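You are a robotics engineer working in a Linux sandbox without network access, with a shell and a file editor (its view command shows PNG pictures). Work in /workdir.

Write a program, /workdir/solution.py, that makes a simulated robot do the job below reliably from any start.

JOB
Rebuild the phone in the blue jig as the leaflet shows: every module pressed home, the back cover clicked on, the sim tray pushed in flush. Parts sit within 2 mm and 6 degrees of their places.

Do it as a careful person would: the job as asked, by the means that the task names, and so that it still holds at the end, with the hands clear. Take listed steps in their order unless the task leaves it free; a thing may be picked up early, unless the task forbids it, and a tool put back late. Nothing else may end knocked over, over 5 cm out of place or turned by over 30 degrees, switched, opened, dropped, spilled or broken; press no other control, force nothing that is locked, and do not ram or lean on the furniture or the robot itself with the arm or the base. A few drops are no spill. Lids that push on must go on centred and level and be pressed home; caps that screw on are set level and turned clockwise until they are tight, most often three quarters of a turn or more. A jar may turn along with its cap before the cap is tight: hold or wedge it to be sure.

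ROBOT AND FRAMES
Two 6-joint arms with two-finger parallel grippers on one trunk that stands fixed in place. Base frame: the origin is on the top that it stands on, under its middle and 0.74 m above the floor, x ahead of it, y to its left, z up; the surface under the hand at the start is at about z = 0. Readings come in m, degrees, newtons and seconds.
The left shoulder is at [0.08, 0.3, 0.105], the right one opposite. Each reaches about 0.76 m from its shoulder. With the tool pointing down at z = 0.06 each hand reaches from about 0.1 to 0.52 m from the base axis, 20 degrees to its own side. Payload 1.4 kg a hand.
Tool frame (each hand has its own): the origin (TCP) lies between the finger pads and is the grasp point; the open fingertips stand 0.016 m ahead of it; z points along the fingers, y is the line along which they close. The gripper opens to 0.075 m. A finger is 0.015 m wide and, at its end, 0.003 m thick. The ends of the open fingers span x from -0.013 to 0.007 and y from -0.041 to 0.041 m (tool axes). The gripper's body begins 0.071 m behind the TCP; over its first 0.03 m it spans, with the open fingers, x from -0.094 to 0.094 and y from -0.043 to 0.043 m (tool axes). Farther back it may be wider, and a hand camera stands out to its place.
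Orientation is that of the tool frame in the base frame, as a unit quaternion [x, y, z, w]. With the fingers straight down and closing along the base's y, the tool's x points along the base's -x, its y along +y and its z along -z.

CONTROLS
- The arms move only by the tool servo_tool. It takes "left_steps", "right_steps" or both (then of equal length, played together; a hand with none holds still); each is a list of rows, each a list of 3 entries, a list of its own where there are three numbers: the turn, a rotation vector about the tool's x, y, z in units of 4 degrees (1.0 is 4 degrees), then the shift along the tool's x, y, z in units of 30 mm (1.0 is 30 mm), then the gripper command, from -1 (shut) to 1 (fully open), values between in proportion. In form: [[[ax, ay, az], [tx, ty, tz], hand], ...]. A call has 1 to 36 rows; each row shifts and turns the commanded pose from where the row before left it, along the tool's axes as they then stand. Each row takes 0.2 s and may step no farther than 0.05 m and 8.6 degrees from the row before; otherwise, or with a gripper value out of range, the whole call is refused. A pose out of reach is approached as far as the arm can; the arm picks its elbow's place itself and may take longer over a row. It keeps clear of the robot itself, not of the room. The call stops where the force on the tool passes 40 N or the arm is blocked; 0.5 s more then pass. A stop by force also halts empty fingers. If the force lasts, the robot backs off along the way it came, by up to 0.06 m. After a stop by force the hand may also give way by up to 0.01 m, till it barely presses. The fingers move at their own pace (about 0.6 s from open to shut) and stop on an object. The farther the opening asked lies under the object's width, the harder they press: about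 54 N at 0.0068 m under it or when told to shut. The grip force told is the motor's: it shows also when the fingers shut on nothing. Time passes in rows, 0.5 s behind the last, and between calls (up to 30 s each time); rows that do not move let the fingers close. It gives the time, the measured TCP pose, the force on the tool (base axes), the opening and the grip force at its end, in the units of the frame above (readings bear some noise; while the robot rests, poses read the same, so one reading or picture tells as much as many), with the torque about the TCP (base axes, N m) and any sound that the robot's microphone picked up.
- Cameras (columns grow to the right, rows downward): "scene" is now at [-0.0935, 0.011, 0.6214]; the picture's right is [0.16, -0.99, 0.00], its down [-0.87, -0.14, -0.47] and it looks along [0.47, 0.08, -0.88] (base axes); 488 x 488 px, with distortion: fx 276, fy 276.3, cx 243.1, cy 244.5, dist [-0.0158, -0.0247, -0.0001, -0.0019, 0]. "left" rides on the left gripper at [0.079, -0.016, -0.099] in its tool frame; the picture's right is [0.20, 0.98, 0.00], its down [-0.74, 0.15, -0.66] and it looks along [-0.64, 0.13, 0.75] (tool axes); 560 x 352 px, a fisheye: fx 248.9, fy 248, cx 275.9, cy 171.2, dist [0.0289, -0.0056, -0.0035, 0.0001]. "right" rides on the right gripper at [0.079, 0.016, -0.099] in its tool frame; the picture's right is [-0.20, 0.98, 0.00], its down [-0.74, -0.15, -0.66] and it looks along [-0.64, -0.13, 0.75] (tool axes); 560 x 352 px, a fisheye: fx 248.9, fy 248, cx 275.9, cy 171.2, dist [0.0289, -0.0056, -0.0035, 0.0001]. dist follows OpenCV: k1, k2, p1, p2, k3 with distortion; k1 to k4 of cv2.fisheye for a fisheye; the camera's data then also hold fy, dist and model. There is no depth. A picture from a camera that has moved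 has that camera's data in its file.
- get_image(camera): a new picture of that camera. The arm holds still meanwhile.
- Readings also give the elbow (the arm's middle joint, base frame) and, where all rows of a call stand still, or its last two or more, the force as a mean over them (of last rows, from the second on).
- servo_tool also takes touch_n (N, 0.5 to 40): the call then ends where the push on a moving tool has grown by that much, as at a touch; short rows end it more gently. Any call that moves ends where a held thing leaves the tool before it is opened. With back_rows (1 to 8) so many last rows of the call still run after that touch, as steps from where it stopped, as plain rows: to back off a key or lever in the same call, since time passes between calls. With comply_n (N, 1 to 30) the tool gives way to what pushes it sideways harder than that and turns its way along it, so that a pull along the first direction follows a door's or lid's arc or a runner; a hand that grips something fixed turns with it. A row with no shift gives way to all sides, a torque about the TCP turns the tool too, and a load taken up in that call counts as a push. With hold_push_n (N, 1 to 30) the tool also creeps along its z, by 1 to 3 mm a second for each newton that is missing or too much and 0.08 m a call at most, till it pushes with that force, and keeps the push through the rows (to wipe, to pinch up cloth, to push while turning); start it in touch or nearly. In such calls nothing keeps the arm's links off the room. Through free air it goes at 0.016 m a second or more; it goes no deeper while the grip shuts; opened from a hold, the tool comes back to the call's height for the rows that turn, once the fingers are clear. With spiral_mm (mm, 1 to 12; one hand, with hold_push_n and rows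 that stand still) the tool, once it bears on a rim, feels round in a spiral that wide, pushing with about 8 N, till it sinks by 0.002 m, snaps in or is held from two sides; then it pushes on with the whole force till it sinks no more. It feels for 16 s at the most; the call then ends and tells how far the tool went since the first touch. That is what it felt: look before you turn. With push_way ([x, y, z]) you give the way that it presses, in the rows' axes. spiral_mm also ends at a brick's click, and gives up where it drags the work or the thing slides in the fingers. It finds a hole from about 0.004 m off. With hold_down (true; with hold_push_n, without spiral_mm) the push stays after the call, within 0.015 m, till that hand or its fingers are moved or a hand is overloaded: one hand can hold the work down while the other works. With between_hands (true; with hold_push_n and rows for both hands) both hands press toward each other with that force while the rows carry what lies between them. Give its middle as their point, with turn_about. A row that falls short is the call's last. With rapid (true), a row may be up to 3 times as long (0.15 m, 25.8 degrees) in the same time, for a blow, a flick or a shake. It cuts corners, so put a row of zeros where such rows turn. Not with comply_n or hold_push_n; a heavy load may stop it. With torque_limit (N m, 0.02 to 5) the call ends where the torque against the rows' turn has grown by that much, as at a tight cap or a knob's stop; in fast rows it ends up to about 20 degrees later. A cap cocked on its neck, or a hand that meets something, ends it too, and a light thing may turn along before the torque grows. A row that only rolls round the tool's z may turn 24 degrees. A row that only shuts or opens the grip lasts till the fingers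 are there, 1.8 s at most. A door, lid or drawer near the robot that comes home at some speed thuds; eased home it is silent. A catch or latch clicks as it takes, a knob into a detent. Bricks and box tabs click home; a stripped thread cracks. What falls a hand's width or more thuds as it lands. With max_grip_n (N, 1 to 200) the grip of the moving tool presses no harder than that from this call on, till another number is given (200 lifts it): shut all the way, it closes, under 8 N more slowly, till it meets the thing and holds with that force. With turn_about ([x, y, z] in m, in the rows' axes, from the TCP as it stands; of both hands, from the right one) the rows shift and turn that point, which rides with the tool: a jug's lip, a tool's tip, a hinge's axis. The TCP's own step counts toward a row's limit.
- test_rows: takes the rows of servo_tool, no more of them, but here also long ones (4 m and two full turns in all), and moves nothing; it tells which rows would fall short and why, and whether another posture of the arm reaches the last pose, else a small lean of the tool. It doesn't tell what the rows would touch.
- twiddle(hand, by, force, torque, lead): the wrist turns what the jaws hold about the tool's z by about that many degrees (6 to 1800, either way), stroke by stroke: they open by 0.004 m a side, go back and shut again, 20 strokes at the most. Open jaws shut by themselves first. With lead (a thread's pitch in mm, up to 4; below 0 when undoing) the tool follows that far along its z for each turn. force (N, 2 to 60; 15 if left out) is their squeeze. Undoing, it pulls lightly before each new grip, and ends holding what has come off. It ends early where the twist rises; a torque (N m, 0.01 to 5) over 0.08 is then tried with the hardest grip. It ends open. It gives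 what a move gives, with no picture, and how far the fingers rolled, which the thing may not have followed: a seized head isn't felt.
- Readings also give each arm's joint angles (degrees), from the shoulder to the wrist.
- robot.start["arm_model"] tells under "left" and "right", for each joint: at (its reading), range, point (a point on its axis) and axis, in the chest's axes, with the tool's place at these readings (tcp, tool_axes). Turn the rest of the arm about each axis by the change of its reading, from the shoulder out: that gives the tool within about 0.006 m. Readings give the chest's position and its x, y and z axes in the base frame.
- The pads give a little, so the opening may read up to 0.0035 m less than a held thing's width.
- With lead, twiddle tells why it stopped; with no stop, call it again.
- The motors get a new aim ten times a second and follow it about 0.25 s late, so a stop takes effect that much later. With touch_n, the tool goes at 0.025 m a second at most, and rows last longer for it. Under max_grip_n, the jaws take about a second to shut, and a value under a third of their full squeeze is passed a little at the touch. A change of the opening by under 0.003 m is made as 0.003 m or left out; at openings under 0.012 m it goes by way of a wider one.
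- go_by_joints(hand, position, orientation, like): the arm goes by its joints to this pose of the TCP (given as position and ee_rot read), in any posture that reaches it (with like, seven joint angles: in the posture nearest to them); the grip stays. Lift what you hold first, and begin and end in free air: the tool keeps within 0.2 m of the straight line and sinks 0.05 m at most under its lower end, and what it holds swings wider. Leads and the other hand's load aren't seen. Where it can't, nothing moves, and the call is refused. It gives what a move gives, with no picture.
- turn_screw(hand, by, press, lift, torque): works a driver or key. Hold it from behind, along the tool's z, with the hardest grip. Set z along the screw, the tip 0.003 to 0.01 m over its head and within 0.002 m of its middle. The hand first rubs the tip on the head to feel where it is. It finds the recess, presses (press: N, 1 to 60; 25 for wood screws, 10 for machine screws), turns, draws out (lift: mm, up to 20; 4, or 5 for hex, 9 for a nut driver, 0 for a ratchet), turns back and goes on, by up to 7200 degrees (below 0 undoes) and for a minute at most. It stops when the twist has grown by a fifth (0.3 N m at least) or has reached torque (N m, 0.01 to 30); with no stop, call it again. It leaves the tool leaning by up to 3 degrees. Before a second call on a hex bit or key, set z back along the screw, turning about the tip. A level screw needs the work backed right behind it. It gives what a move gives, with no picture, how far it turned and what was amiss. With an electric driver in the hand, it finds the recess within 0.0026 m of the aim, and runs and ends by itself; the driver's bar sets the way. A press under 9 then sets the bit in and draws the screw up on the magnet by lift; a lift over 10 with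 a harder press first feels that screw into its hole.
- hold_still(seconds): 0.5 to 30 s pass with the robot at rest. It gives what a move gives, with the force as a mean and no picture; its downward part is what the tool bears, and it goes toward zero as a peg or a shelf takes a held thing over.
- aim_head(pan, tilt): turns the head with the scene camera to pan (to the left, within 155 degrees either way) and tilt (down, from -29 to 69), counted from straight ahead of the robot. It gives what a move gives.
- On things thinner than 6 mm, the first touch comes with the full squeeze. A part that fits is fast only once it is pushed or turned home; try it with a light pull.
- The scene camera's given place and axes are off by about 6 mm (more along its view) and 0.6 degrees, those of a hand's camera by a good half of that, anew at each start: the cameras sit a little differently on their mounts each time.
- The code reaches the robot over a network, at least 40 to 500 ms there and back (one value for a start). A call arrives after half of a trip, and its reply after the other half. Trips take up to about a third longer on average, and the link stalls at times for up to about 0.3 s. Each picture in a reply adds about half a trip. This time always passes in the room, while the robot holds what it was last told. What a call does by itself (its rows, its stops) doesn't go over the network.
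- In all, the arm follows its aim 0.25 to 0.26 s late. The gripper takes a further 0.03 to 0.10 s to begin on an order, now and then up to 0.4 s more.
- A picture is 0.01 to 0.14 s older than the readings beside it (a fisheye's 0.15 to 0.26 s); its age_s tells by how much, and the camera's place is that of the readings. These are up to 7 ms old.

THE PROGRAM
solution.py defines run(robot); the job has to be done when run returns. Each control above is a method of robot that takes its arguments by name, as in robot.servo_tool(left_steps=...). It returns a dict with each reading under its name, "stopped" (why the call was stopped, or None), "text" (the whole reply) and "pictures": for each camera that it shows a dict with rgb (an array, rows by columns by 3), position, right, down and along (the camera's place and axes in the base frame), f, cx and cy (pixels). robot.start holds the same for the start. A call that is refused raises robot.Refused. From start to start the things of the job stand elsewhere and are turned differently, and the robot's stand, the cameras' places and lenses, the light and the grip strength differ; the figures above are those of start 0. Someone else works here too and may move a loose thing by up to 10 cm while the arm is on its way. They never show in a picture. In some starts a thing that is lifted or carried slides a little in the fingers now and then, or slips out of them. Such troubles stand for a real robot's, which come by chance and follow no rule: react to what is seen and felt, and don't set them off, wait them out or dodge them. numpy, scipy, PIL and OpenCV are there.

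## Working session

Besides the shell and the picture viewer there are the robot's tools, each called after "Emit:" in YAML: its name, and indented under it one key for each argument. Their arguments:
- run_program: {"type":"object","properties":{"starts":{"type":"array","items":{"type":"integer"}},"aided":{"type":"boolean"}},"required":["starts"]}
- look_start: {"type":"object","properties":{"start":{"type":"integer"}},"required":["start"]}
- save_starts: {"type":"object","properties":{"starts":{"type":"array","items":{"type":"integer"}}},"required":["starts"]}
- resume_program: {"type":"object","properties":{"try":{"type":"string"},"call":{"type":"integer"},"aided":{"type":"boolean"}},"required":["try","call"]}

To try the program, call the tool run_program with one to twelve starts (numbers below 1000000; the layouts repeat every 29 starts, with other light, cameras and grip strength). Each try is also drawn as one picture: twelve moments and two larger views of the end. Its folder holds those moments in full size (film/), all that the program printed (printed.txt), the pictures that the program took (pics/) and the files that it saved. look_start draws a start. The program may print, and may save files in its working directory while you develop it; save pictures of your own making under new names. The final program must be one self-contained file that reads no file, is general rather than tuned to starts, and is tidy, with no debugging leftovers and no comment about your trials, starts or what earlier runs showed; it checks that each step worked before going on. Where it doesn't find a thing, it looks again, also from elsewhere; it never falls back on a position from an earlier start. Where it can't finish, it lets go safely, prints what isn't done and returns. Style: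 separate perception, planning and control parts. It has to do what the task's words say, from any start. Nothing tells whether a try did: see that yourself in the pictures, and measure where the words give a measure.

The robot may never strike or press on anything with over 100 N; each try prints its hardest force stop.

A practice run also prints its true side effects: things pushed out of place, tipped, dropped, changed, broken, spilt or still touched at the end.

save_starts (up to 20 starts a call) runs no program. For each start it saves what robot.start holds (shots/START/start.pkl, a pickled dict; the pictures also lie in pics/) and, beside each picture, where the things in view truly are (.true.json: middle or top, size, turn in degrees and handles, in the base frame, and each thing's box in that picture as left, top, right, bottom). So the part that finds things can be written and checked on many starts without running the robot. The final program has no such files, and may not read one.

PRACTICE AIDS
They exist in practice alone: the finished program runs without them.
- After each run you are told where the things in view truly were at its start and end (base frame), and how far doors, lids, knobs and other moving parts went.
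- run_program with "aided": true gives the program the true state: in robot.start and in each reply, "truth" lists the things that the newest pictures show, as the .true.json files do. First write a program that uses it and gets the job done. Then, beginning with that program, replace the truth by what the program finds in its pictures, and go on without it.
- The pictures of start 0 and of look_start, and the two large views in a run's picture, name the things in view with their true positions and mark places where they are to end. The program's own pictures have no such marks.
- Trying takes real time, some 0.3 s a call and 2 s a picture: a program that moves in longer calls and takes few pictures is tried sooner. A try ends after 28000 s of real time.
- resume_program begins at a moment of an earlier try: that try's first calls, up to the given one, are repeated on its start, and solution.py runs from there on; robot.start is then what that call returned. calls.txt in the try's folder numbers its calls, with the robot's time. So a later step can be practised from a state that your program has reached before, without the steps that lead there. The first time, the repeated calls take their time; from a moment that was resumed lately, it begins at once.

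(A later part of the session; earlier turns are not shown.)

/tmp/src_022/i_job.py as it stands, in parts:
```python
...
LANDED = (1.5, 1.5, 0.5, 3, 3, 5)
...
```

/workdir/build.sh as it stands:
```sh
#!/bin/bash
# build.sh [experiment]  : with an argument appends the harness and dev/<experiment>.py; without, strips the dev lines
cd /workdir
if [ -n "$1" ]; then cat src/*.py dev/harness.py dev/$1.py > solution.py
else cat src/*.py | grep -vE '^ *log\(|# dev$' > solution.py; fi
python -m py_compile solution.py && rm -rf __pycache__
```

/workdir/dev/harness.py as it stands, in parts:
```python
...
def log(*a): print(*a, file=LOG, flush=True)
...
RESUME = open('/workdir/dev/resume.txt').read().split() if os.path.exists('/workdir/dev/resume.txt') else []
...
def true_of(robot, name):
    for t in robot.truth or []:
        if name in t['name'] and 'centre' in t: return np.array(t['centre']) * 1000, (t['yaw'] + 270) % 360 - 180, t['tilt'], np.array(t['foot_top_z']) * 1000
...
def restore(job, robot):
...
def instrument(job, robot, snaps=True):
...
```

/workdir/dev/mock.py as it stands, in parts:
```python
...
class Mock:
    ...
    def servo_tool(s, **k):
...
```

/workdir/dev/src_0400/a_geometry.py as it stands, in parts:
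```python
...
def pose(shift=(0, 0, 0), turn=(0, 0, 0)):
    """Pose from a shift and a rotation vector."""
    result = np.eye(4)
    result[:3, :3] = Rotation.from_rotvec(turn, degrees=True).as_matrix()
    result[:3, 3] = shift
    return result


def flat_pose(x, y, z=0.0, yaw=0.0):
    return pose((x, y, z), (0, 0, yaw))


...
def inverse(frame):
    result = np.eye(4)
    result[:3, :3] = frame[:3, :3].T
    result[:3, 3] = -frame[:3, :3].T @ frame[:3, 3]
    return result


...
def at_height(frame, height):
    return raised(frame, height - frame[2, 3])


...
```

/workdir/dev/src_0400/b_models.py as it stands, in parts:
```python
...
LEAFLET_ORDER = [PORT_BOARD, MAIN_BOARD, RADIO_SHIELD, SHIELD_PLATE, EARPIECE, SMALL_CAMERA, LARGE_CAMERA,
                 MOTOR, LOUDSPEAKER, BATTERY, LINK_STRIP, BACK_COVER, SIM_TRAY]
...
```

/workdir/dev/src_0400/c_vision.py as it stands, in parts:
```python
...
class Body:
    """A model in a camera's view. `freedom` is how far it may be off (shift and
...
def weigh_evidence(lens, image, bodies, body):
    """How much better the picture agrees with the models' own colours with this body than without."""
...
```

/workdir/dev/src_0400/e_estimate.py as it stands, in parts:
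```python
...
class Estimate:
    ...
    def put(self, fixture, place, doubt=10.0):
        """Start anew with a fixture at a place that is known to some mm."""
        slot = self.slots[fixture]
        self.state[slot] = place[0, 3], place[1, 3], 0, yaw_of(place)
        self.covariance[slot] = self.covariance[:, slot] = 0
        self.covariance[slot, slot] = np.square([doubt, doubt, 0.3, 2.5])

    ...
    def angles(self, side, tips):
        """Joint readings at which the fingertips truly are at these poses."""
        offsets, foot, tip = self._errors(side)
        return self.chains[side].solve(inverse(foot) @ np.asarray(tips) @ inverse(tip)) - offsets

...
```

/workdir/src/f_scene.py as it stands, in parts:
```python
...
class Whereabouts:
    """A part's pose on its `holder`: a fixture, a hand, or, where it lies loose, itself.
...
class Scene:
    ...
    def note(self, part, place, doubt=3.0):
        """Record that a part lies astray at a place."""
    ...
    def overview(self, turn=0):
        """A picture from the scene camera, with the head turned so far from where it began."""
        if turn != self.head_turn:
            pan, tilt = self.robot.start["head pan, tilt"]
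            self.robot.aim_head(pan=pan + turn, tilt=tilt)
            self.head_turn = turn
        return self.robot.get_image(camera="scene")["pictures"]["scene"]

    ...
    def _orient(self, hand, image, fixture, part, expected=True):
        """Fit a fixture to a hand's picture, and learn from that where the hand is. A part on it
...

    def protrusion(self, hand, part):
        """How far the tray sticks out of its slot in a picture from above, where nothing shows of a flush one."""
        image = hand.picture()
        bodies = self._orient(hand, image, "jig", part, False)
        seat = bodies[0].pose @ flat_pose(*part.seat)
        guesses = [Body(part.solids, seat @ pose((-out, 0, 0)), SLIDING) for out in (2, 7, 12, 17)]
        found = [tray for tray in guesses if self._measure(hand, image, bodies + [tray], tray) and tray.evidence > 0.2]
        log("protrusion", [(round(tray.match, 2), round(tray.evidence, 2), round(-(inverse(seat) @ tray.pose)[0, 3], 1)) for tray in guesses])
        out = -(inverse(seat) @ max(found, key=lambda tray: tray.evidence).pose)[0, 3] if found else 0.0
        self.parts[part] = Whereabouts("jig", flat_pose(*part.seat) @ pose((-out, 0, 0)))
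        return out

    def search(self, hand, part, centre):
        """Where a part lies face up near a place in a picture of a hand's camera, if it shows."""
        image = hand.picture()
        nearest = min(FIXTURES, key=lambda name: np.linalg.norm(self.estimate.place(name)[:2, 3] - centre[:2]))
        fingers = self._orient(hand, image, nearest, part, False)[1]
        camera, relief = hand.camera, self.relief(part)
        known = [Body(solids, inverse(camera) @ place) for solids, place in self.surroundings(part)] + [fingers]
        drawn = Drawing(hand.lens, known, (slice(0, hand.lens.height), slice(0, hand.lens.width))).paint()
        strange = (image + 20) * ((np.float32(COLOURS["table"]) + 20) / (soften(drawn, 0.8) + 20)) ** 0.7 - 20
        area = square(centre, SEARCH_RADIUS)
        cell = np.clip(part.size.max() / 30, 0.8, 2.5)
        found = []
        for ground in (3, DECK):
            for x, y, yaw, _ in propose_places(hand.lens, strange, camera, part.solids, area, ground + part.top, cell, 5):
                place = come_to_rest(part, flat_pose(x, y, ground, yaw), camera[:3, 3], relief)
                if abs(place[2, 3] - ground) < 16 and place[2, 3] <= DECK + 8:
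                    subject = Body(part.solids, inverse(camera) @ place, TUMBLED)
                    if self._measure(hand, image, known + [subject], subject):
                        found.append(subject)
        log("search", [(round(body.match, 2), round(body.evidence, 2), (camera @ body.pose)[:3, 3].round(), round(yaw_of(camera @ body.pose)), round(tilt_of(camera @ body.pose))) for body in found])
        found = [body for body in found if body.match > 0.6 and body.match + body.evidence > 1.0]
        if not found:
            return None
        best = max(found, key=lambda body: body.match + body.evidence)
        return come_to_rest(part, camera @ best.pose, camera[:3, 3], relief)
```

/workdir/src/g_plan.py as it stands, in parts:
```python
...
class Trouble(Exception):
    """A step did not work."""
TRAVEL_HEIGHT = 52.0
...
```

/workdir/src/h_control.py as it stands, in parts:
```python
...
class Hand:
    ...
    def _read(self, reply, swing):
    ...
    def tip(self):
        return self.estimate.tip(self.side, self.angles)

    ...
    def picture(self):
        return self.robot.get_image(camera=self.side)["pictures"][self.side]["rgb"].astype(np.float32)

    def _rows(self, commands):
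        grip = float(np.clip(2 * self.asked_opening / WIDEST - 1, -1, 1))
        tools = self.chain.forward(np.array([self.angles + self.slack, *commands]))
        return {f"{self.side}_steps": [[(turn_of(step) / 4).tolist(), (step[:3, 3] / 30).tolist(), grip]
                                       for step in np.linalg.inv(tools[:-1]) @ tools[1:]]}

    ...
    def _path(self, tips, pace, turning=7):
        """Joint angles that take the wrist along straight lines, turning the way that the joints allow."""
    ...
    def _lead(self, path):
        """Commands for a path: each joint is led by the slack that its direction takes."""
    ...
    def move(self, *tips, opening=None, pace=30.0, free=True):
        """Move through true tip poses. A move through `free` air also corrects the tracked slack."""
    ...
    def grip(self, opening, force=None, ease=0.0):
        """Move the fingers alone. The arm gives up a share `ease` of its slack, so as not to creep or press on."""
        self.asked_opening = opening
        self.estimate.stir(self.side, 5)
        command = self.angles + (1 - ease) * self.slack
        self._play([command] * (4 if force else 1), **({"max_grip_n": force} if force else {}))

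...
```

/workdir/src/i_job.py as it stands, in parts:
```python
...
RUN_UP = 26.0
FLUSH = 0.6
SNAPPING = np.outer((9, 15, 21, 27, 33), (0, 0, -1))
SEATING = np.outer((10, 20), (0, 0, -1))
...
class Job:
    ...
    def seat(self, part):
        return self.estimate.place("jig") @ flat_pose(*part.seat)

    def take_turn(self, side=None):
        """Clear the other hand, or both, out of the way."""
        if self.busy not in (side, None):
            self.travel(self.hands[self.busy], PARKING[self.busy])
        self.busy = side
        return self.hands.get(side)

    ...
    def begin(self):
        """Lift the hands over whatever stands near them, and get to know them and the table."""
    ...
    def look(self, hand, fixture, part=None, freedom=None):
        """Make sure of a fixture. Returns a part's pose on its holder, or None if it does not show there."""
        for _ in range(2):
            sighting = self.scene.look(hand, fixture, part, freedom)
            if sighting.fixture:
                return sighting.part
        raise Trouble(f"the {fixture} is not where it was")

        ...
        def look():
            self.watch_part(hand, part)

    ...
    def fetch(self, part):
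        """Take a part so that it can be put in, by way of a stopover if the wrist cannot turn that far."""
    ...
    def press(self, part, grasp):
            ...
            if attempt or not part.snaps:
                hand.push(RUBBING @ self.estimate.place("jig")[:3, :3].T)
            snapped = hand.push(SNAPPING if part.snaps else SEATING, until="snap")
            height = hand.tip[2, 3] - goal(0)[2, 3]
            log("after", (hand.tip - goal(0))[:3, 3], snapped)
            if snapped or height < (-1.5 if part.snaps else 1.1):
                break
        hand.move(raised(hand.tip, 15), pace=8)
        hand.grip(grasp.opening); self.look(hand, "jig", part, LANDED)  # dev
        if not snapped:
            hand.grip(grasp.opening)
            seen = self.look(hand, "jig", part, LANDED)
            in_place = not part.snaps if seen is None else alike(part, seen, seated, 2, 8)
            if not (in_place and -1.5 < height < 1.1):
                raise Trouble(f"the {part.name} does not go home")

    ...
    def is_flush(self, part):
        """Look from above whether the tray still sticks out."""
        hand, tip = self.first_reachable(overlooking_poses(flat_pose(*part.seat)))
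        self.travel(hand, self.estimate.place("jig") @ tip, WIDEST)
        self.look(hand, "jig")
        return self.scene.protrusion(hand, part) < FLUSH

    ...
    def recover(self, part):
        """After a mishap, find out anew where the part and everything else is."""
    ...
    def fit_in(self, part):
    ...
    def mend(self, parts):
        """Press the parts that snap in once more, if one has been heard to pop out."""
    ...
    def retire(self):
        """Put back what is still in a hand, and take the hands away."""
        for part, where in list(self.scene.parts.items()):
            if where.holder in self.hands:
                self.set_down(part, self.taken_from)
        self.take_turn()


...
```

```bash
cd /workdir && python - <<'EOF'
def sub(path, old, new):
    s = open(path).read(); assert s.count(old) == 1, (path, old, s.count(old)); open(path, 'w').write(s.replace(old, new))
s = open('src/f_scene.py').read()
a, b = s.index('    def protrusion'), s.index('    def search(self')
s = s[:a] + '''    def sticks_out(self, hand, part):
        """Whether a picture from above shows the tray sticking out of its slot, by a millimetre or more."""
        image = hand.picture()
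        bodies = self._orient(hand, image, "jig", part, False)
        places = [flat_pose(*part.seat) @ pose((-out, 0, 0)) for out in np.arange(1.5, 24)]
        trays = [Body(part.solids, bodies[0].pose @ place) for place in places]
        evidence = [weigh_evidence(hand.lens, image, bodies + [tray], tray) for tray in trays]
        log("protrusion", np.round(evidence, 2))
        out = max(evidence) > 0.28
        self.parts[part] = Whereabouts("jig", places[np.argmax(evidence)] if out else flat_pose(*part.seat))
        return out

''' + s[b:]
open('src/f_scene.py', 'w').write(s)
sub('src/i_job.py', 'return self.scene.protrusion(hand, part) < FLUSH', 'return not self.scene.sticks_out(hand, part)')
sub('src/i_job.py', 'FLUSH = 0.6\n', '')
sub('src/f_scene.py', 'body.match > 0.6 and body.match + body.evidence > 1.0', 'body.match > 0.6 and body.evidence > 0.25 and body.match + body.evidence > 1.0')
EOF
rm dev/resume.txt
cat > dev/exp14.py <<'EOF'
def main(robot):
    # every part is dropped once on its way to the jig; nothing is built in
    job = Job(robot); instrument(job, robot, False); job.begin(); rng = np.random.default_rng(int(abs(robot.start['left_position'][2]) * 1e5))
    for part in LEAFLET_ORDER:
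        try:
            job.fetch(part); hand = job.hands[job.grasp.side]
            hand.move(at_height(hand.tip, TRAVEL_HEIGHT), pace=10)
            goal = at_height(job.seat(part) @ inverse(job.scene.parts[part].pose), TRAVEL_HEIGHT - 5)
            cmds = hand._lead(hand._path([goal], 30)); k = int(rng.integers(0, len(cmds)))
            rows = hand._rows(cmds[:k + 3])
            for row in rows[hand.side + '_steps'][k:]: row[2] = min(1, 2 * (job.grasp.width + 8) / 75 - 1)
            reply = robot.servo_tool(**rows); hand._read(reply, hand.angles[0]); hand.slack = np.zeros(6); hand.asked_opening = hand.opening
            job.scene.note(part, flat_pose(*hand.tip[:2, 3]))
            hand.picture(); t = true_of(robot, part.name)
            if t is None: job.scene.overview(); t = true_of(robot, part.name)
            log('DROP', part.name, k, len(cmds), hand.tip[:3, 3], t)
            job.scene.parts[part] = Whereabouts(part.name, np.eye(4)); job.estimate.put(part.name, flat_pose(900, 900))
        except (Trouble, robot.Refused) as t: log('TROUBLE', t)
    job.take_turn(); job.scene.overview()
    for part in LEAFLET_ORDER: log('END', part.name, true_of(robot, part.name))
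EOF
./build.sh exp14
```

```text
(no output)
```

Emit:
run_program:
  starts: [31,32,33,35]
  aided: true

```text
start 31: the program ran to its end; ended at 344 s after 253 calls; force stops 0; side effects: none; picture: runs/027_start31/film.png
truly, at the start (base frame, m): earpiece middle [0.297, 0.223, 0.017], turned -86.0 degrees; phone battery middle [0.169, -0.181, 0.017], turned -76.0 degrees; loaded sim tray middle [0.241, 0.193, 0.015], turned -86.0 degrees; main board middle [0.19, 0.247, 0.016], turned -86.0 degrees; shield plate middle [0.184, 0.189, 0.015], turned -86.0 degrees; radio shield middle [0.299, 0.185, 0.015], turned -86.0 degrees; large camera middle [0.252, 0.258, 0.018], turned -86.0 degrees; small camera middle [0.294, 0.261, 0.018], turned -86.0 degrees; port board middle [0.187, -0.245, 0.016], turned -76.0 degrees; loudspeaker middle [0.244, -0.23, 0.017], turned -76.0 degrees; link strip middle [0.277, -0.174, 0.017], turned -76.0 degrees; back cover middle [0.44, -0.028, 0.004], turned 59.0 degrees; thumb nut middle [0.418, 0.39, 0.015], turned 90.0 degrees; beeper middle [0.362, 0.394, 0.014], turned -90.0 degrees; coin battery middle [0.332, 0.394, 0.016], turned -90.0 degrees; thumb nut middle [0.478, 0.39, 0.015], turned 90.0 degrees
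truly, at the end (base frame, m): earpiece middle [0.282, 0.204, 0.009], turned 149.0 degrees; phone battery middle [0.257, -0.015, 0.007], turned -101.0 degrees; loaded sim tray middle [0.273, 0.117, 0.004], turned -53.0 degrees; main board middle [0.19, 0.248, 0.016], turned -84.0 degrees; shield plate middle [0.211, 0.16, 0.008], turned -88.0 degrees; radio shield middle [0.327, 0.074, 0.028], turned 90.0 degrees; large camera middle [0.305, 0.138, 0.004], turned -89.0 degrees; small camera middle [0.301, 0.24, 0.01], turned -87.0 degrees; port board middle [0.314, -0.125, 0.002], turned -151.0 degrees; loudspeaker middle [0.252, -0.208, 0.009], turned -77.0 degrees; link strip middle [0.313, -0.097, 0.008], turned -65.0 degrees; back cover middle [0.354, -0.033, 0.026], turned -151.0 degrees; socket clamp middle [0.272, 0.408, 0.016], turned -90.0 degrees; board rest middle [0.237, 0.22, 0.008], turned -86.0 degrees; coin battery middle [0.332, 0.394, 0.016], turned -90.0 degrees; module rest middle [0.22, -0.193, 0.007], turned -76.0 degrees

start 32: the program ran to its end; ended at 281 s after 231 calls; force stops 0; side effects: none; picture: runs/027_start32/film.png
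truly, at the start (base frame, m): earpiece middle [0.358, 0.204, 0.017], turned -82.0 degrees; vibration motor middle [0.366, -0.199, 0.017], turned -86.0 degrees; phone battery middle [0.305, -0.177, 0.017], turned -86.0 degrees; loaded sim tray middle [0.304, 0.17, 0.015], turned -82.0 degrees; main board middle [0.25, 0.221, 0.016], turned -82.0 degrees; shield plate middle [0.248, 0.163, 0.015], turned -82.0 degrees; radio shield middle [0.363, 0.166, 0.015], turned -82.0 degrees; large camera middle [0.311, 0.236, 0.018], turned -82.0 degrees; small camera middle [0.353, 0.241, 0.018], turned -82.0 degrees; port board middle [0.31, -0.243, 0.016], turned -86.0 degrees; loudspeaker middle [0.369, -0.239, 0.017], turned -86.0 degrees; link strip middle [0.412, -0.19, 0.017], turned -86.0 degrees; back cover middle [0.178, -0.081, 0.004], turned -83.0 degrees; thumb nut middle [0.418, 0.39, 0.015], turned 90.0 degrees; beeper middle [0.362, 0.394, 0.014], turned -90.0 degrees; coin battery middle [0.332, 0.394, 0.016], turned -90.0 degrees
truly, at the end (base frame, m): earpiece middle [0.321, 0.132, 0.003], turned -87.0 degrees; vibration motor middle [0.329, -0.063, 0.012], turned -6.0 degrees; phone battery middle [0.306, -0.127, 0.009], turned -87.0 degrees; loaded sim tray middle [0.301, 0.075, 0.033], turned -84.0 degrees; main board middle [0.251, 0.219, 0.016], turned -82.0 degrees; shield plate middle [0.291, 0.071, 0.031], turned -88.0 degrees; radio shield middle [0.349, 0.136, 0.002], turned -74.0 degrees; large camera middle [0.324, 0.1, 0.01], turned -89.0 degrees; small camera middle [0.341, 0.186, 0.01], turned -85.0 degrees; port board middle [0.311, -0.122, 0.002], turned -89.0 degrees; loudspeaker middle [0.325, -0.097, 0.003], turned -83.0 degrees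; link strip middle [0.403, -0.17, 0.009], turned -94.0 degrees; back cover middle [0.114, -0.012, 0.004], turned -77.0 degrees; socket clamp middle [0.272, 0.408, 0.016], turned -90.0 degrees; coin battery middle [0.332, 0.394, 0.016], turned -90.0 degrees; chip rest middle [0.308, 0.44, 0.01], turned -90.0 degrees

start 33: the program ran to its end; ended at 395 s after 295 calls; force stops 0; side effects: none; picture: runs/027_start33/film.png
truly, at the start (base frame, m): earpiece middle [0.407, 0.189, 0.017], turned -76.0 degrees; vibration motor middle [0.27, -0.243, 0.017], turned -82.0 degrees; phone battery middle [0.207, -0.225, 0.017], turned -82.0 degrees; loaded sim tray middle [0.357, 0.15, 0.015], turned -76.0 degrees; main board middle [0.298, 0.195, 0.016], turned -76.0 degrees; shield plate middle [0.302, 0.136, 0.015], turned -76.0 degrees; radio shield middle [0.417, 0.153, 0.015], turned -76.0 degrees; large camera middle [0.357, 0.216, 0.018], turned -76.0 degrees; small camera middle [0.398, 0.226, 0.018], turned -76.0 degrees; port board middle [0.217, -0.291, 0.016], turned -82.0 degrees; loudspeaker middle [0.275, -0.283, 0.017], turned -82.0 degrees; link strip middle [0.314, -0.231, 0.017], turned -82.0 degrees; back cover middle [0.392, -0.051, 0.004], turned 77.0 degrees; thumb nut middle [0.368, 0.34, 0.015], turned 90.0 degrees; thumb nut middle [0.428, 0.34, 0.015], turned 90.0 degrees; beeper middle [0.312, 0.344, 0.014], turned -90.0 degrees
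truly, at the end (base frame, m): earpiece middle [0.348, 0.124, 0.009], turned -60.0 degrees; vibration motor middle [0.272, -0.243, 0.017], turned -82.0 degrees; phone battery middle [0.217, -0.175, 0.009], turned -84.0 degrees; loaded sim tray middle [0.305, 0.089, 0.004], turned -63.0 degrees; main board middle [0.293, 0.069, 0.006], turned -9.0 degrees; shield plate middle [0.302, 0.135, 0.015], turned -76.0 degrees; radio shield middle [0.327, 0.058, 0.002], turned -86.0 degrees; large camera middle [0.317, 0.117, 0.01], turned -84.0 degrees; small camera middle [0.375, 0.186, 0.01], turned -79.0 degrees; port board middle [0.232, -0.147, 0.002], turned -67.0 degrees; loudspeaker middle [0.266, -0.225, 0.009], turned -85.0 degrees; link strip middle [0.343, -0.16, 0.004], turned -172.0 degrees; back cover middle [0.339, -0.061, 0.018], turned 57.0 degrees; socket clamp middle [0.222, 0.358, 0.016], turned -90.0 degrees; coin battery middle [0.282, 0.344, 0.016], turned -90.0 degrees; hard disk middle [0.31, 0.42, 0.056], turned 0.0 degrees

start 35: the program ran to its end; ended at 182 s after 154 calls; force stops 0; side effects: none; picture: runs/027_start35/film.png
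truly, at the start (base frame, m): earpiece middle [0.29, 0.242, 0.017], turned -71.0 degrees; phone battery middle [0.139, -0.156, 0.017], turned -73.0 degrees; loaded sim tray middle [0.244, 0.198, 0.015], turned -71.0 degrees; main board middle [0.181, 0.237, 0.016], turned -71.0 degrees; shield plate middle [0.191, 0.179, 0.015], turned -71.0 degrees; radio shield middle [0.303, 0.206, 0.015], turned -71.0 degrees; large camera middle [0.238, 0.264, 0.018], turned -71.0 degrees; small camera middle [0.278, 0.278, 0.018], turned -71.0 degrees; port board middle [0.16, -0.218, 0.016], turned -73.0 degrees; loudspeaker middle [0.216, -0.201, 0.017], turned -73.0 degrees; link strip middle [0.246, -0.143, 0.017], turned -73.0 degrees; back cover middle [0.415, 0.139, 0.004], turned -83.0 degrees; thumb nut middle [0.368, 0.39, 0.015], turned 90.0 degrees; thumb nut middle [0.428, 0.39, 0.015], turned 90.0 degrees; beeper middle [0.312, 0.394, 0.014], turned -90.0 degrees; coin battery middle [0.282, 0.394, 0.016], turned -90.0 degrees
truly, at the end (base frame, m): earpiece middle [0.246, 0.131, 0.003], turned -105.0 degrees; vibration motor middle [0.209, -0.045, 0.003], turned -2.0 degrees; phone battery middle [0.176, -0.093, 0.007], turned -83.0 degrees; loaded sim tray middle [0.258, 0.175, 0.007], turned 101.0 degrees; main board middle [0.214, 0.169, 0.014], turned -70.0 degrees; shield plate middle [0.195, 0.169, 0.013], turned -79.0 degrees; radio shield middle [0.297, 0.149, 0.002], turned -79.0 degrees; large camera middle [0.288, 0.126, 0.007], turned -98.0 degrees; small camera middle [0.273, 0.23, 0.01], turned -76.0 degrees; port board middle [0.19, -0.195, 0.008], turned -65.0 degrees; loudspeaker middle [0.223, -0.232, 0.006], turned -66.0 degrees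; link strip middle [0.262, -0.14, 0.012], turned -112.0 degrees; back cover middle [0.413, 0.135, 0.004], turned -83.0 degrees; socket clamp middle [0.222, 0.408, 0.016], turned -90.0 degrees; coin battery middle [0.282, 0.394, 0.016], turned -90.0 degrees; beeper middle [0.312, 0.394, 0.014], turned -90.0 degrees
```

```bash
cd /workdir; for r in runs/027_start*; do echo $r; grep -E "^DROP|TROUBLE|ADOPT" $r/log.txt | sed 's/array//g' | cut -c1-160; done
```

```text
runs/027_start31
DROP port board 8 9 [330.23 -36.73  46.34] (([ 314., -125.,    2.]), -61.0, 0, ([0., 5.]))
DROP main board 0 9 [247.16 182.26  49.92] (([190., 248.,  16.]), 6.0, 0, ([14., 17.]))
DROP radio shield 4 5 [346.37  56.18  46.43] (([327.,  74.,  28.]), -180.0, 180, ([27., 30.]))
DROP shield plate 0 7 [247.35 131.06  48.13] (([211., 160.,   8.]), 2.0, 0, ([6., 9.]))
DROP earpiece 0 6 [310.21 149.1   49.84] (([282., 204.,   9.]), -121.0, 0, ([ 6., 12.]))
DROP small camera 1 7 [324.35 154.02  50.22] (([301., 240.,  10.]), 3.0, 0, ([ 6., 14.]))
DROP large camera 5 8 [348.38  75.77  48.64] (([305., 138.,   4.]), 1.0, 0, ([0., 8.]))
DROP vibration motor 6 7 [334.29 -25.68  46.8 ] (([ 324., -112.,    3.]), 0.0, 0, ([0., 6.]))
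DROP loudspeaker 1 8 [ 281.69 -127.35   50.53] (([ 252., -208.,    9.]), 13.0, 0, ([ 6., 13.]))
DROP battery 7 10 [320.33   7.36  46.59] (([257., -15.,   7.]), -11.0, 8, ([ 0., 13.]))
DROP link strip 3 8 [331.71 -42.46  45.34] (([313., -97.,   8.]), 25.0, 11, ([ 4., 13.]))
DROP back cover 15 24 [333.69  -9.86  45.6 ] (([354., -33.,  26.]), -61.0, 21, ([-1., 53.]))
DROP sim tray 3 6 [305.11  52.5   44.88] (([273., 117.,   4.]), 37.0, 22, ([0., 8.]))
runs/027_start32
DROP port board 5 8 [306.92 -41.49  46.33] (([ 311., -122.,    2.]), 1.0, 0, ([0., 5.]))
DROP main board 0 7 [274.93 143.77  51.01] (([251., 219.,  16.]), 8.0, 0, ([14., 17.]))
DROP radio shield 1 4 [319.54  53.05  48.43] (([349., 136.,   2.]), 16.0, 0, ([0., 3.]))
DROP shield plate 4 5 [295.46  45.25  46.79] (([291.,  71.,  31.]), 2.0, 0, ([30., 33.]))
DROP earpiece 3 5 [287.37  69.95  48.71] (([321., 132.,   3.]), 3.0, 0, ([0., 6.]))
DROP small camera 2 7 [318.8  118.68  47.98] (([341., 186.,  10.]), 5.0, 0, ([ 6., 14.]))
DROP large camera 5 6 [322.25  68.94  45.99] (([324., 100.,  10.]), 1.0, 0, ([ 6., 14.]))
DROP vibration motor 6 7 [311.78 -25.4   47.68] (([329., -63.,  12.]), 84.0, 90, ([ 6., 18.]))
DROP loudspeaker 6 9 [290.92 -26.77  46.62] (([325., -97.,   3.]), 7.0, 0, ([0., 7.]))
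DROP battery 2 7 [296.67 -48.01  47.83] (([ 306., -127.,   10.]), 3.0, 1, ([ 6., 13.]))
DROP link strip 1 8 [363.35 -94.77  49.53] (([ 403., -170.,    9.]), -4.0, 0, ([ 6., 11.]))
TROUBLE the back cover is not where it was
DROP sim tray 4 5 [280.51  44.62  47.02] (([301.,  75.,  33.]), 6.0, 4, ([31., 35.]))
runs/027_start33
DROP port board 4 8 [ 261.93 -108.16   46.8 ] (([ 232., -147.,    2.]), 23.0, 0, ([0., 5.]))
DROP main board 6 8 [266.1    3.17  46.94] (([293.,  69.,   6.]), 81.0, 9, ([ 0., 12.]))
DROP radio shield 5 7 [285.51  13.8   49.66] (([327.,  58.,   2.]), 4.0, 0, ([0., 3.]))
DROP shield plate 0 5 [271.16  54.57  48.03] (([302., 135.,  15.]), 14.0, 0, ([14., 17.]))
DROP earpiece 2 8 [306.04  86.54  49.47] (([348., 124.,   9.]), 30.0, 180, ([ 6., 12.]))
DROP small camera 2 9 [326.08 118.21  49.52] (([375., 186.,  10.]), 11.0, 0, ([ 6., 14.]))
DROP large camera 4 8 [293.51  52.47  46.28] (([317., 117.,  10.]), 6.0, 0, ([ 6., 14.]))
DROP vibration motor 0 7 [ 274.14 -167.97   49.25] (([ 272., -243.,   17.]), 8.0, 0, ([14., 20.]))
DROP loudspeaker 2 8 [ 264.83 -149.66   50.53] (([ 266., -225.,    9.]), 5.0, 0, ([ 6., 13.]))
DROP battery 2 8 [ 242.39 -109.56   48.11] (([ 217., -175.,    9.]), 6.0, 2, ([ 5., 13.]))
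DROP link strip 4 7 [286.13 -43.26  44.86] (([ 323., -132.,    4.]), -23.0, 90, ([0., 8.]))
DROP back cover 6 25 [311.87 -42.85  51.23] (([339., -61.,  18.]), 147.0, 30, ([ 0., 36.]))
DROP sim tray 4 7 [242.75   1.12  45.33] (([305.,  89.,   4.]), 27.0, 10, ([0., 8.]))
runs/027_start35
DROP port board 2 8 [ 231.8  -108.36   47.91] (([ 190., -195.,    8.]), 25.0, 0, ([ 6., 11.]))
DROP main board 3 9 [238.56 109.79  49.03] (([214., 169.,  14.]), 20.0, 25, ([ 6., 22.]))
DROP radio shield 0 6 [291.15 125.04  50.41] (([297., 149.,   2.]), 11.0, 0, ([0., 3.]))
TROUBLE the shield plate is not where it was
DROP earpiece 5 7 [251.83  69.13  46.24] (([255., 133.,   3.]), -15.0, 0, ([0., 6.]))
DROP small camera 2 8 [269.44 144.88  49.12] (([273., 230.,  10.]), 14.0, 0, ([ 6., 14.]))
DROP large camera 5 8 [289.27  68.97  46.43] (([288., 126.,   7.]), -8.0, 90, ([ 0., 13.]))
DROP vibration motor 2 6 [264.26 -51.24  48.05] (([197., -64.,   3.]), 67.0, 0, ([0., 6.]))
TROUBLE the loudspeaker is not where it was
DROP battery 2 7 [230.99 -44.51  48.1 ] (([176., -93.,   7.]), 7.0, 9, ([ 0., 15.]))
TROUBLE the link strip is not where it was
DROP back cover 0 7 [352.94  82.84  48.23] (([413., 135.,   4.]), 7.0, 0, ([0., 8.]))
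TROUBLE the sim tray is not where it was
```

```bash
cd /workdir && python - <<'EOF'
s = open('src/i_job.py').read()
s = s.replace('        hand.grip(grasp.opening); self.look(hand, "jig", part, LANDED)  # dev\n', '')
open('src/i_job.py', 'w').write(s)
EOF
cat > dev/exp15.py <<'EOF'
def main(robot):
    # the whole job, with about half of the parts dropped once on their way
    job = Job(robot); instrument(job, robot); restored = restore(job, robot)
    rng = np.random.default_rng(int(abs(robot.start['left_position'][2]) * 1e5) + 1)
    to_drop = set() if RESUME else {p for p in LEAFLET_ORDER if rng.random() < DROP_RATE or p.name in ALWAYS}
    first = LEAFLET_ORDER.index(next(p for p in LEAFLET_ORDER if p.name.startswith(RESUME[2].replace('_', ' ')))) if len(RESUME) > 2 else 0
    last = LEAFLET_ORDER.index(next(p for p in LEAFLET_ORDER if p.name.startswith(RESUME[3].replace('_', ' ')))) if len(RESUME) > 3 else 12
    travel = job.travel
    def faulty(hand, goal, opening=None):
        part = next((p for p in to_drop if job.scene.parts[p].holder == hand.side), None)
        if part is None: return travel(hand, goal, opening)
        to_drop.remove(part)
        hand.move(at_height(hand.tip, TRAVEL_HEIGHT), pace=10)
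        cmds = hand._lead(hand._path([at_height(goal, TRAVEL_HEIGHT - 5)], 30))[:33]; k = int(rng.integers(1, len(cmds) + 1))
        rows = hand._rows((cmds + cmds[-1:] * 2)[:k + 2])
        for row in rows[hand.side + '_steps'][k:]: row[2] = min(1, 2 * (job.grasp.width + 8) / 75 - 1)
        reply = robot.servo_tool(**rows); hand._read(reply, hand.angles[0]); hand.slack = np.zeros(6); hand.asked_opening = hand.opening
        log('DROP', part.name, k, len(cmds), hand.tip[:3, 3])
        raise Trouble('injected drop')
    job.travel = faulty
    restored or job.begin()
    for i, part in list(enumerate(LEAFLET_ORDER))[first:last + 1]:
        try:
            if len(RESUME) > 4 and i == first: job.recover(part)
            job.fit_in(part)
            job.mend(LEAFLET_ORDER[:i + 1])
        except (Trouble, robot.Refused) as t:
            log('STOPPED', t); job.retire()
        log('RESULT', part.name, true_of(robot, part.name), true_of(robot, 'phone frame'))
    job.retire()
DROP_RATE = 0.45; ALWAYS = ()
ATTEMPTS = 4
EOF
./build.sh exp15
```

```text
(no output)
```

Emit:
run_program:
  starts: [40,41]
  aided: true

```text
start 40: the program ran to its end; ended at 1670 s after 1122 calls; force stops 1, the hardest at 40 N; side effects: none; picture: runs/028_start40/film.png
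truly, at the start (base frame, m): earpiece middle [0.406, 0.268, 0.017], turned -96.0 degrees; vibration motor middle [0.3, -0.104, 0.017], turned -73.0 degrees; phone battery middle [0.235, -0.097, 0.017], turned -73.0 degrees; loaded sim tray middle [0.345, 0.248, 0.015], turned -96.0 degrees; main board middle [0.305, 0.31, 0.016], turned -96.0 degrees; shield plate middle [0.289, 0.254, 0.015], turned -96.0 degrees; radio shield middle [0.402, 0.23, 0.015], turned -96.0 degrees; large camera middle [0.368, 0.31, 0.018], turned -96.0 degrees; small camera middle [0.41, 0.305, 0.018], turned -96.0 degrees; port board middle [0.256, -0.16, 0.016], turned -73.0 degrees; loudspeaker middle [0.312, -0.142, 0.017], turned -73.0 degrees; link strip middle [0.342, -0.084, 0.017], turned -73.0 degrees; back cover middle [0.436, 0.061, 0.004], turned 19.0 degrees; board rest middle [0.346, 0.276, 0.008], turned -96.0 degrees; open phone frame middle [0.318, 0.12, 0.026], turned -90.0 degrees; thumb nut middle [0.418, 0.49, 0.015], turned 90.0 degrees
truly, at the end (base frame, m): earpiece middle [0.264, 0.218, 0.005], turned 23.0 degrees; loaded sim tray middle [0.341, 0.237, 0.007], turned -95.0 degrees; small camera middle [0.41, 0.305, 0.012], turned 81.0 degrees; back cover middle [0.318, 0.12, 0.031], turned -90.0 degrees; board rest middle [0.348, 0.284, 0.008], turned -94.0 degrees; socket clamp middle [0.272, 0.508, 0.016], turned -90.0 degrees; open phone frame middle [0.318, 0.12, 0.026], turned -90.0 degrees; chip rest middle [0.308, 0.54, 0.01], turned -90.0 degrees; thumb nut middle [0.418, 0.49, 0.015], turned 90.0 degrees; module rest middle [0.286, -0.106, 0.007], turned -73.0 degrees; flash drive middle [0.324, 0.558, 0.016], turned -90.0 degrees; hard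 disk middle [0.36, 0.57, 0.056], turned 0.0 degrees; processor middle [0.266, 0.58, 0.017], turned -90.0 degrees; thumb nut middle [0.478, 0.49, 0.015], turned 90.0 degrees; yellow cloth middle [0.274, -0.621, 0.003], its own corners [[0.094, -0.467, 0.003], [0.12, -0.788, 0.003], [0.443, -0.769, 0.003], [0.417, -0.447, 0.003]], 100% lying open; phone leaflet middle [0.627, 0.12, 0.133], turned -90.0 degrees
Trouble with the radio shield: injected drop
Trouble with the radio shield: the left hand did not get through: stopped in row 3 (left hand): the force on the tool passed its limit at 40 N (the readings are from after the stop); the commanded pose is now the measured one
Trouble with the radio shield: the radio shield does not go home
Trouble with the radio shield: the radio shield does not go home
Trouble with the shield plate: injected drop
Trouble with the shield plate: the shield plate is nowhere to be seen
Trouble with the shield plate: the fingers missed the shield plate
Trouble with the shield plate: the shield plate is nowhere to be seen
Trouble with the earpiece: the earpiece is not where it was
Trouble with the earpiece: the earpiece does not go home
Trouble with the earpiece: the earpiece does not go home
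Trouble with the earpiece: the earpiece is not where it was
Trouble with the small camera: the small camera is not where it was
Trouble with the small camera: the small camera is nowhere to be seen
Trouble with the small camera: the small camera is nowhere to be seen
Trouble with the small camera: the small camera is nowhere to be seen
Trouble with the large camera: injected drop
Trouble with the link strip: injected drop
Trouble with the sim tray: injected drop
Trouble with the sim tray: no hand can take the sim tray where it lies
Trouble with the sim tray: no hand can take the sim tray where it lies
Trouble with the sim tray: no hand can take the sim tray where it lies

start 41: the program ran to its end; ended at 910 s after 653 calls; force stops 0; side effects: none; picture: runs/028_start41/film.png
truly, at the start (base frame, m): earpiece middle [0.343, 0.232, 0.017], turned -106.0 degrees; vibration motor middle [0.34, -0.211, 0.017], turned -98.0 degrees; phone battery middle [0.284, -0.177, 0.017], turned -98.0 degrees; loaded sim tray middle [0.28, 0.224, 0.015], turned -106.0 degrees; main board middle [0.251, 0.293, 0.016], turned -106.0 degrees; shield plate middle [0.225, 0.24, 0.015], turned -106.0 degrees; radio shield middle [0.332, 0.196, 0.015], turned -106.0 degrees; large camera middle [0.313, 0.281, 0.018], turned -106.0 degrees; small camera middle [0.353, 0.269, 0.018], turned -106.0 degrees; port board middle [0.276, -0.243, 0.016], turned -98.0 degrees; loudspeaker middle [0.334, -0.251, 0.017], turned -98.0 degrees; link strip middle [0.386, -0.212, 0.017], turned -98.0 degrees; back cover middle [0.418, 0.081, 0.004], turned -79.0 degrees; thumb nut middle [0.418, 0.39, 0.015], turned 90.0 degrees; beeper middle [0.362, 0.394, 0.014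], turned -90.0 degrees; coin battery middle [0.332, 0.394, 0.016], turned -90.0 degrees
truly, at the end (base frame, m): loaded sim tray middle [0.303, 0.049, 0.025], turned -91.0 degrees; radio shield middle [0.326, 0.139, 0.002], turned -111.0 degrees; back cover middle [0.318, 0.02, 0.031], turned -90.0 degrees; socket clamp middle [0.272, 0.408, 0.016], turned -90.0 degrees; board rest middle [0.286, 0.251, 0.008], turned -106.0 degrees; coin battery middle [0.332, 0.394, 0.016], turned -90.0 degrees; chip rest middle [0.308, 0.44, 0.01], turned -90.0 degrees; beeper middle [0.362, 0.394, 0.014], turned -90.0 degrees; processor middle [0.266, 0.48, 0.017], turned -90.0 degrees; flash drive middle [0.324, 0.458, 0.016], turned -90.0 degrees; hard disk middle [0.36, 0.47, 0.056], turned 0.0 degrees; module rest middle [0.326, -0.208, 0.007], turned -98.0 degrees; thumb nut middle [0.418, 0.39, 0.015], turned 90.0 degrees; thumb nut middle [0.478, 0.39, 0.015], turned 90.0 degrees; open phone frame middle [0.318, 0.02, 0.026], turned -90.0 degrees; computer test frame middle [0.333, 0.68, 0.025], turned -90.0 degrees
Trouble with the main board: injected drop
Trouble with the radio shield: injected drop
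Trouble with the radio shield: the radio shield is not where it was
Trouble with the radio shield: the radio shield is not where it was
Trouble with the radio shield: the radio shield is not where it was
Trouble with the earpiece: injected drop
Trouble with the vibration motor: injected drop
Trouble with the loudspeaker: injected drop
Trouble with the link strip: injected drop
Trouble with the link strip: the link strip is not where it was
```

```bash
cd /workdir; for r in runs/028_start*; do echo $r; grep -E "^DROP|TROUBLE|ADOPT|^search|^RESULT|STOPPED" $r/log.txt | sed 's/array//g; s/(\[[0-9., -]*\]), [0-9.-]*, 0, (\[22., 30.\]))$//' | cut -c1-190; done
```

```text
runs/028_start40
RESULT port board (([318.,  63.,  27.]), 0.0, 0, ([25., 30.])) (
RESULT main board (([318., 149.,  29.]), 1.0, 0, ([28., 31.])) (
DROP radio shield 2 4 [337.49 156.    47.26]
TROUBLE radio shield injected drop
search [(0.81, 0.56, ([366., 189.,   5.]), 4, 28), (0.81, 0.56, ([366., 189.,   5.]), -176, 28), (0.74, 0.63, ([367., 189.,   6.]), 95, 20), (0.74, 0.63, ([367., 189.,   6.]), -85, 20), (0.8
TROUBLE radio shield the left hand did not get through: stopped in row 3 (left hand): the force on the tool passed its limit at 40 N (the readings are from after the stop); the commanded pos
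search [(0.78, 0.74, ([362., 191.,   6.]), -172, 27), (0.78, 0.74, ([362., 191.,   6.]), 8, 27), (0.78, 0.64, ([361., 192.,   6.]), -82, 31), (0.76, 0.62, ([361., 196.,  27.]), -171, 35), (0
TROUBLE radio shield the radio shield does not go home
search [(0.77, 0.64, ([334., 162.,  31.]), 178, 20), (0.77, 0.64, ([334., 162.,  31.]), -2, 20), (0.76, 0.65, ([334., 163.,  31.]), 178, 20), (0.76, 0.65, ([334., 163.,  31.]), -2, 20), (0.5
ADOPT [ 2.42 -0.02  1.67]
TROUBLE radio shield the radio shield does not go home
STOPPED the radio shield is still not in after 4 attempts
RESULT radio shield (([333., 153.,  32.]), 1.0, 180, ([31., 34.])) None
DROP shield plate 4 5 [308.71 150.09  46.49]
TROUBLE shield plate injected drop
search []
search []
search []
search []
search []
search []
search []
TROUBLE shield plate the shield plate is nowhere to be seen
search []
search [(0.73, 0.3, ([401.,  71.,   8.]), 20, 6), (0.75, 0.32, ([393.,  72.,  29.]), 111, 10)]
TROUBLE shield plate the fingers missed the shield plate
search []
search []
search []
search []
search [(0.6, 0.16, ([399.,  65.,  29.]), 22, 3), (0.6, 0.16, ([399.,  65.,  29.]), -158, 3)]
search [(0.68, 0.22, ([516., 152.,  29.]), 180, 13), (0.68, 0.22, ([516., 152.,  29.]), 0, 13)]
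TROUBLE shield plate the shield plate is nowhere to be seen
STOPPED the shield plate is still not in after 4 attempts
RESULT shield plate (([306., 172.,  30.]), -1.0, 8, ([26., 33.])) None
TROUBLE earpiece the earpiece is not where it was
search [(0.95, 0.85, ([402., 270.,   7.]), -10, 3), (0.95, 0.85, ([402., 270.,   7.]), 170, 3), (0.93, 0.84, ([400., 278.,  26.]), -16, 18), (0.93, 0.84, ([400., 278.,  26.]), 164, 18)]
TROUBLE earpiece the earpiece does not go home
search [(0.87, 0.78, ([302., 178.,  28.]), -178, 10), (0.87, 0.78, ([302., 178.,  28.]), 2, 10), (0.76, 0.42, ([336., 168.,  32.]), 2, 12)]
TROUBLE earpiece the earpiece does not go home
search [(0.7, 0.34, ([337., 169.,  32.]), 3, 2), (0.7, 0.34, ([337., 169.,  32.]), -177, 2)]
TROUBLE earpiece the earpiece is not where it was
STOPPED the earpiece is still not in after 4 attempts
RESULT earpiece (([294., 175.,  34.]), 2.0, 12, ([30., 38.])) None
TROUBLE small camera the small camera is not where it was
search []
search []
search []
search []
search [(0.51, 0.19, ([408., 313.,   6.]), 39, 5), (0.51, 0.19, ([408., 313.,   6.]), -51, 5), (0.51, 0.19, ([408., 313.,   6.]), 129, 5), (0.51, 0.19, ([408., 313.,   6.]), -141, 5)]
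TROUBLE small camera the small camera is nowhere to be seen
search []
search []
search []
search []
search [(0.47, 0.1, ([408., 313.,   6.]), 40, 5)]
TROUBLE small camera the small camera is nowhere to be seen
search []
search []
search []
search []
search [(0.47, 0.12, ([408., 313.,   6.]), 37, 7), (0.47, 0.12, ([408., 313.,   6.]), -53, 7), (0.47, 0.12, ([408., 313.,   6.]), 127, 7), (0.47, 0.12, ([408., 313.,   6.]), -143, 7)]
TROUBLE small camera the small camera is nowhere to be seen
STOPPED the small camera is still not in after 4 attempts
RESULT small camera (([410., 305.,  12.]), 171.0, 90, ([ 6., 18.])) None
DROP large camera 3 5 [336.77 182.1   45.78]
TROUBLE large camera injected drop
search [(0.95, 0.72, ([349., 233.,   6.]), -2, 2), (0.95, 0.72, ([349., 233.,   6.]), 178, 2), (0.95, 0.72, ([349., 233.,   6.]), 88, 2), (0.95, 0.72, ([349., 233.,   6.]), -92, 2), (0.88, 0
STOPPED the radio shield does not go home
RESULT large camera (([336., 174.,  28.]), -1.0, 0, ([25., 32.])) None
RESULT vibration motor (([324.,  77.,  28.]), 13.0, 0, ([25., 31.])) (
RESULT loudspeaker (([304.,  76.,  28.]), 0.0, 0, ([25., 31.])) (
RESULT battery (([313., 108.,  28.]), 0.0, 0, ([25., 31.])) (
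DROP link strip 7 7 [343.44 110.14  46.78]
TROUBLE link strip injected drop
search [(0.74, 0.5, ([416.,  25.,   7.]), 112, 17), (0.96, 0.59, ([344., 109.,  28.]), -179, 6), (0.96, 0.59, ([344., 109.,  28.]), 1, 6), (0.74, 0.69, ([463.,  49.,  27.]), -68, 20), (0.74,
RESULT link strip (([341., 102.,  30.]), 0.0, 0, ([27., 32.])) (
RESULT back cover (([318., 120.,  31.]), 0.0, 0, ([28., 35.])) (
DROP sim tray 1 6 [298.1  206.98  52.65]
TROUBLE sim tray injected drop
search [(0.97, 0.47, ([341., 244.,   7.]), -4, 1), (0.95, 0.2, ([343., 244.,   8.]), 176, 0), (0.9, 0.51, ([336., 245.,  23.]), -3, 10), (0.89, 0.26, ([338., 245.,  25.]), 176, 13)]
TROUBLE sim tray no hand can take the sim tray where it lies
search [(0.86, 0.71, ([341., 243.,   7.]), -4, 6), (0.77, 0.46, ([344., 243.,   6.]), 174, 4), (0.53, 0.38, ([341., 244.,  14.]), 123, 23), (0.52, 0.45, ([340., 247.,  14.]), -53, 27), (0.84
TROUBLE sim tray no hand can take the sim tray where it lies
search [(0.84, 0.7, ([341., 243.,   7.]), -4, 8), (0.76, 0.44, ([344., 243.,   6.]), 174, 5), (0.5, 0.43, ([340., 246.,  14.]), -52, 26), (0.55, 0.39, ([341., 245.,  14.]), 118, 29), (0.56, 
TROUBLE sim tray no hand can take the sim tray where it lies
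STOPPED the sim tray is still not in after 4 attempts
RESULT sim tray (([341., 237.,   7.]), -5.0, 0, ([6., 8.])) (
runs/028_start41
RESULT port board (([318., -37.,  27.]), 0.0, 0, ([25., 30.])) (
DROP main board 8 10 [306.05  56.77  46.06]
TROUBLE main board injected drop
search [(0.87, 0.9, ([302., 117.,   6.]), 7, 18), (0.69, 0.5, ([299., 119.,  22.]), 8, 12)]
ADOPT [ 1.61 -0.02  1.12]
RESULT main board (([318.,  49.,  29.]), -1.0, 0, ([28., 31.])) (
DROP radio shield 4 5 [329.59  57.27  47.71]
TROUBLE radio shield injected drop
search [(0.52, 0.32, ([388., 152.,   7.]), -160, 20), (0.52, 0.32, ([388., 152.,   7.]), 20, 20), (0.48, 0.25, ([396., 153.,   7.]), 1, 10), (0.48, 0.25, ([396., 153.,   7.]), -179, 10), (0.
search [(0.6, 0.49, ([412., 137.,   7.]), 7, 13), (0.6, 0.49, ([412., 137.,   7.]), -173, 13), (0.68, 0.61, ([386., 126.,  27.]), 7, 6), (0.68, 0.61, ([386., 126.,  27.]), -173, 6), (0.68, 0
TROUBLE radio shield the radio shield is not where it was
search [(0.55, 0.54, ([389., 151.,   8.]), 101, 21), (0.55, 0.54, ([389., 151.,   8.]), -79, 21), (0.45, 0.47, ([398., 154.,   8.]), -91, 14), (0.45, 0.47, ([398., 154.,   8.]), 89, 14), (0.
search [(0.71, 0.42, ([452.,  61.,   7.]), -91, 19), (0.71, 0.42, ([452.,  61.,   7.]), 89, 19)]
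TROUBLE radio shield the radio shield is not where it was
search [(0.57, 0.57, ([457.,  48.,   8.]), -86, 31), (0.57, 0.57, ([457.,  48.,   8.]), 94, 31), (0.78, 0.67, ([388., 146.,   8.]), 12, 3), (0.78, 0.67, ([388., 146.,   8.]), -168, 3), (0.53
TROUBLE radio shield the radio shield is not where it was
STOPPED the radio shield is still not in after 4 attempts
RESULT radio shield (([326., 139.,   2.]), -21.0, 180, ([0., 3.])) None
RESULT shield plate (([308.,  49.,  31.]), 1.0, 0, ([29., 32.])) (
DROP earpiece 4 6 [293.29  73.08  47.4 ]
TROUBLE earpiece injected drop
search [(0.96, 0.87, ([294., 124.,  -0.]), 177, 2), (0.96, 0.87, ([294., 124.,  -0.]), -3, 2), (0.96, 0.87, ([294., 124.,  -0.]), -2, 2), (0.93, 0.66, ([300., 114.,  26.]), 172, 16), (0.93, 
RESULT earpiece (([301.,  75.,  28.]), -180.0, 0, ([25., 31.])) (
RESULT small camera (([320.,  75.,  28.]), 0.0, 0, ([25., 32.])) (
RESULT large camera (([336.,  75.,  28.]), -2.0, 0, ([25., 32.])) (
DROP vibration motor 8 8 [317.4  -23.83  47.33]
TROUBLE vibration motor injected drop
search [(0.89, 0.67, ([317., -21.,  28.]), 96, 19), (0.89, 0.67, ([317., -21.,  28.]), -84, 19), (0.89, 0.67, ([317., -21.,  28.]), 6, 19), (0.89, 0.67, ([317., -21.,  28.]), -174, 19)]
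RESULT vibration motor (([324., -23.,  28.]), -95.0, 0, ([25., 31.])) (
DROP loudspeaker 3 9 [ 309.93 -126.52   49.34]
TROUBLE loudspeaker injected drop
search [(0.96, 0.86, ([ 315., -171.,    6.]), 173, 3), (0.96, 0.86, ([ 315., -171.,    6.]), -7, 3), (0.52, 0.41, ([ 321., -173.,    5.]), -100, 33), (0.52, 0.41, ([ 321., -173.,    5.]), 80
RESULT loudspeaker (([304., -23.,  28.]), -1.0, 0, ([25., 31.])) (
RESULT battery (([312.,   7.,  28.]), 0.0, 0, ([25., 31.])) (
DROP link strip 3 9 [352.66 -94.35  49.62]
TROUBLE link strip injected drop
search [(0.92, 0.68, ([ 362., -132.,    6.]), -178, 6), (0.92, 0.68, ([ 362., -132.,    6.]), 2, 6), (0.68, 0.3, ([ 363., -147.,    6.]), 2, 12), (0.68, 0.3, ([ 363., -147.,    6.]), -178, 1
TROUBLE link strip the link strip is not where it was
search [(0.96, 0.42, ([408., -86.,   0.]), 161, 4), (0.96, 0.42, ([408., -86.,   0.]), -19, 4)]
RESULT link strip (([340.,   2.,  30.]), 0.0, 0, ([27., 32.])) (
RESULT back cover (([318.,  20.,  31.]), 0.0, 0, ([28., 35.])) (
RESULT sim tray (([303.,  49.,  25.]), -1.0, 0, ([25., 26.])) (
```

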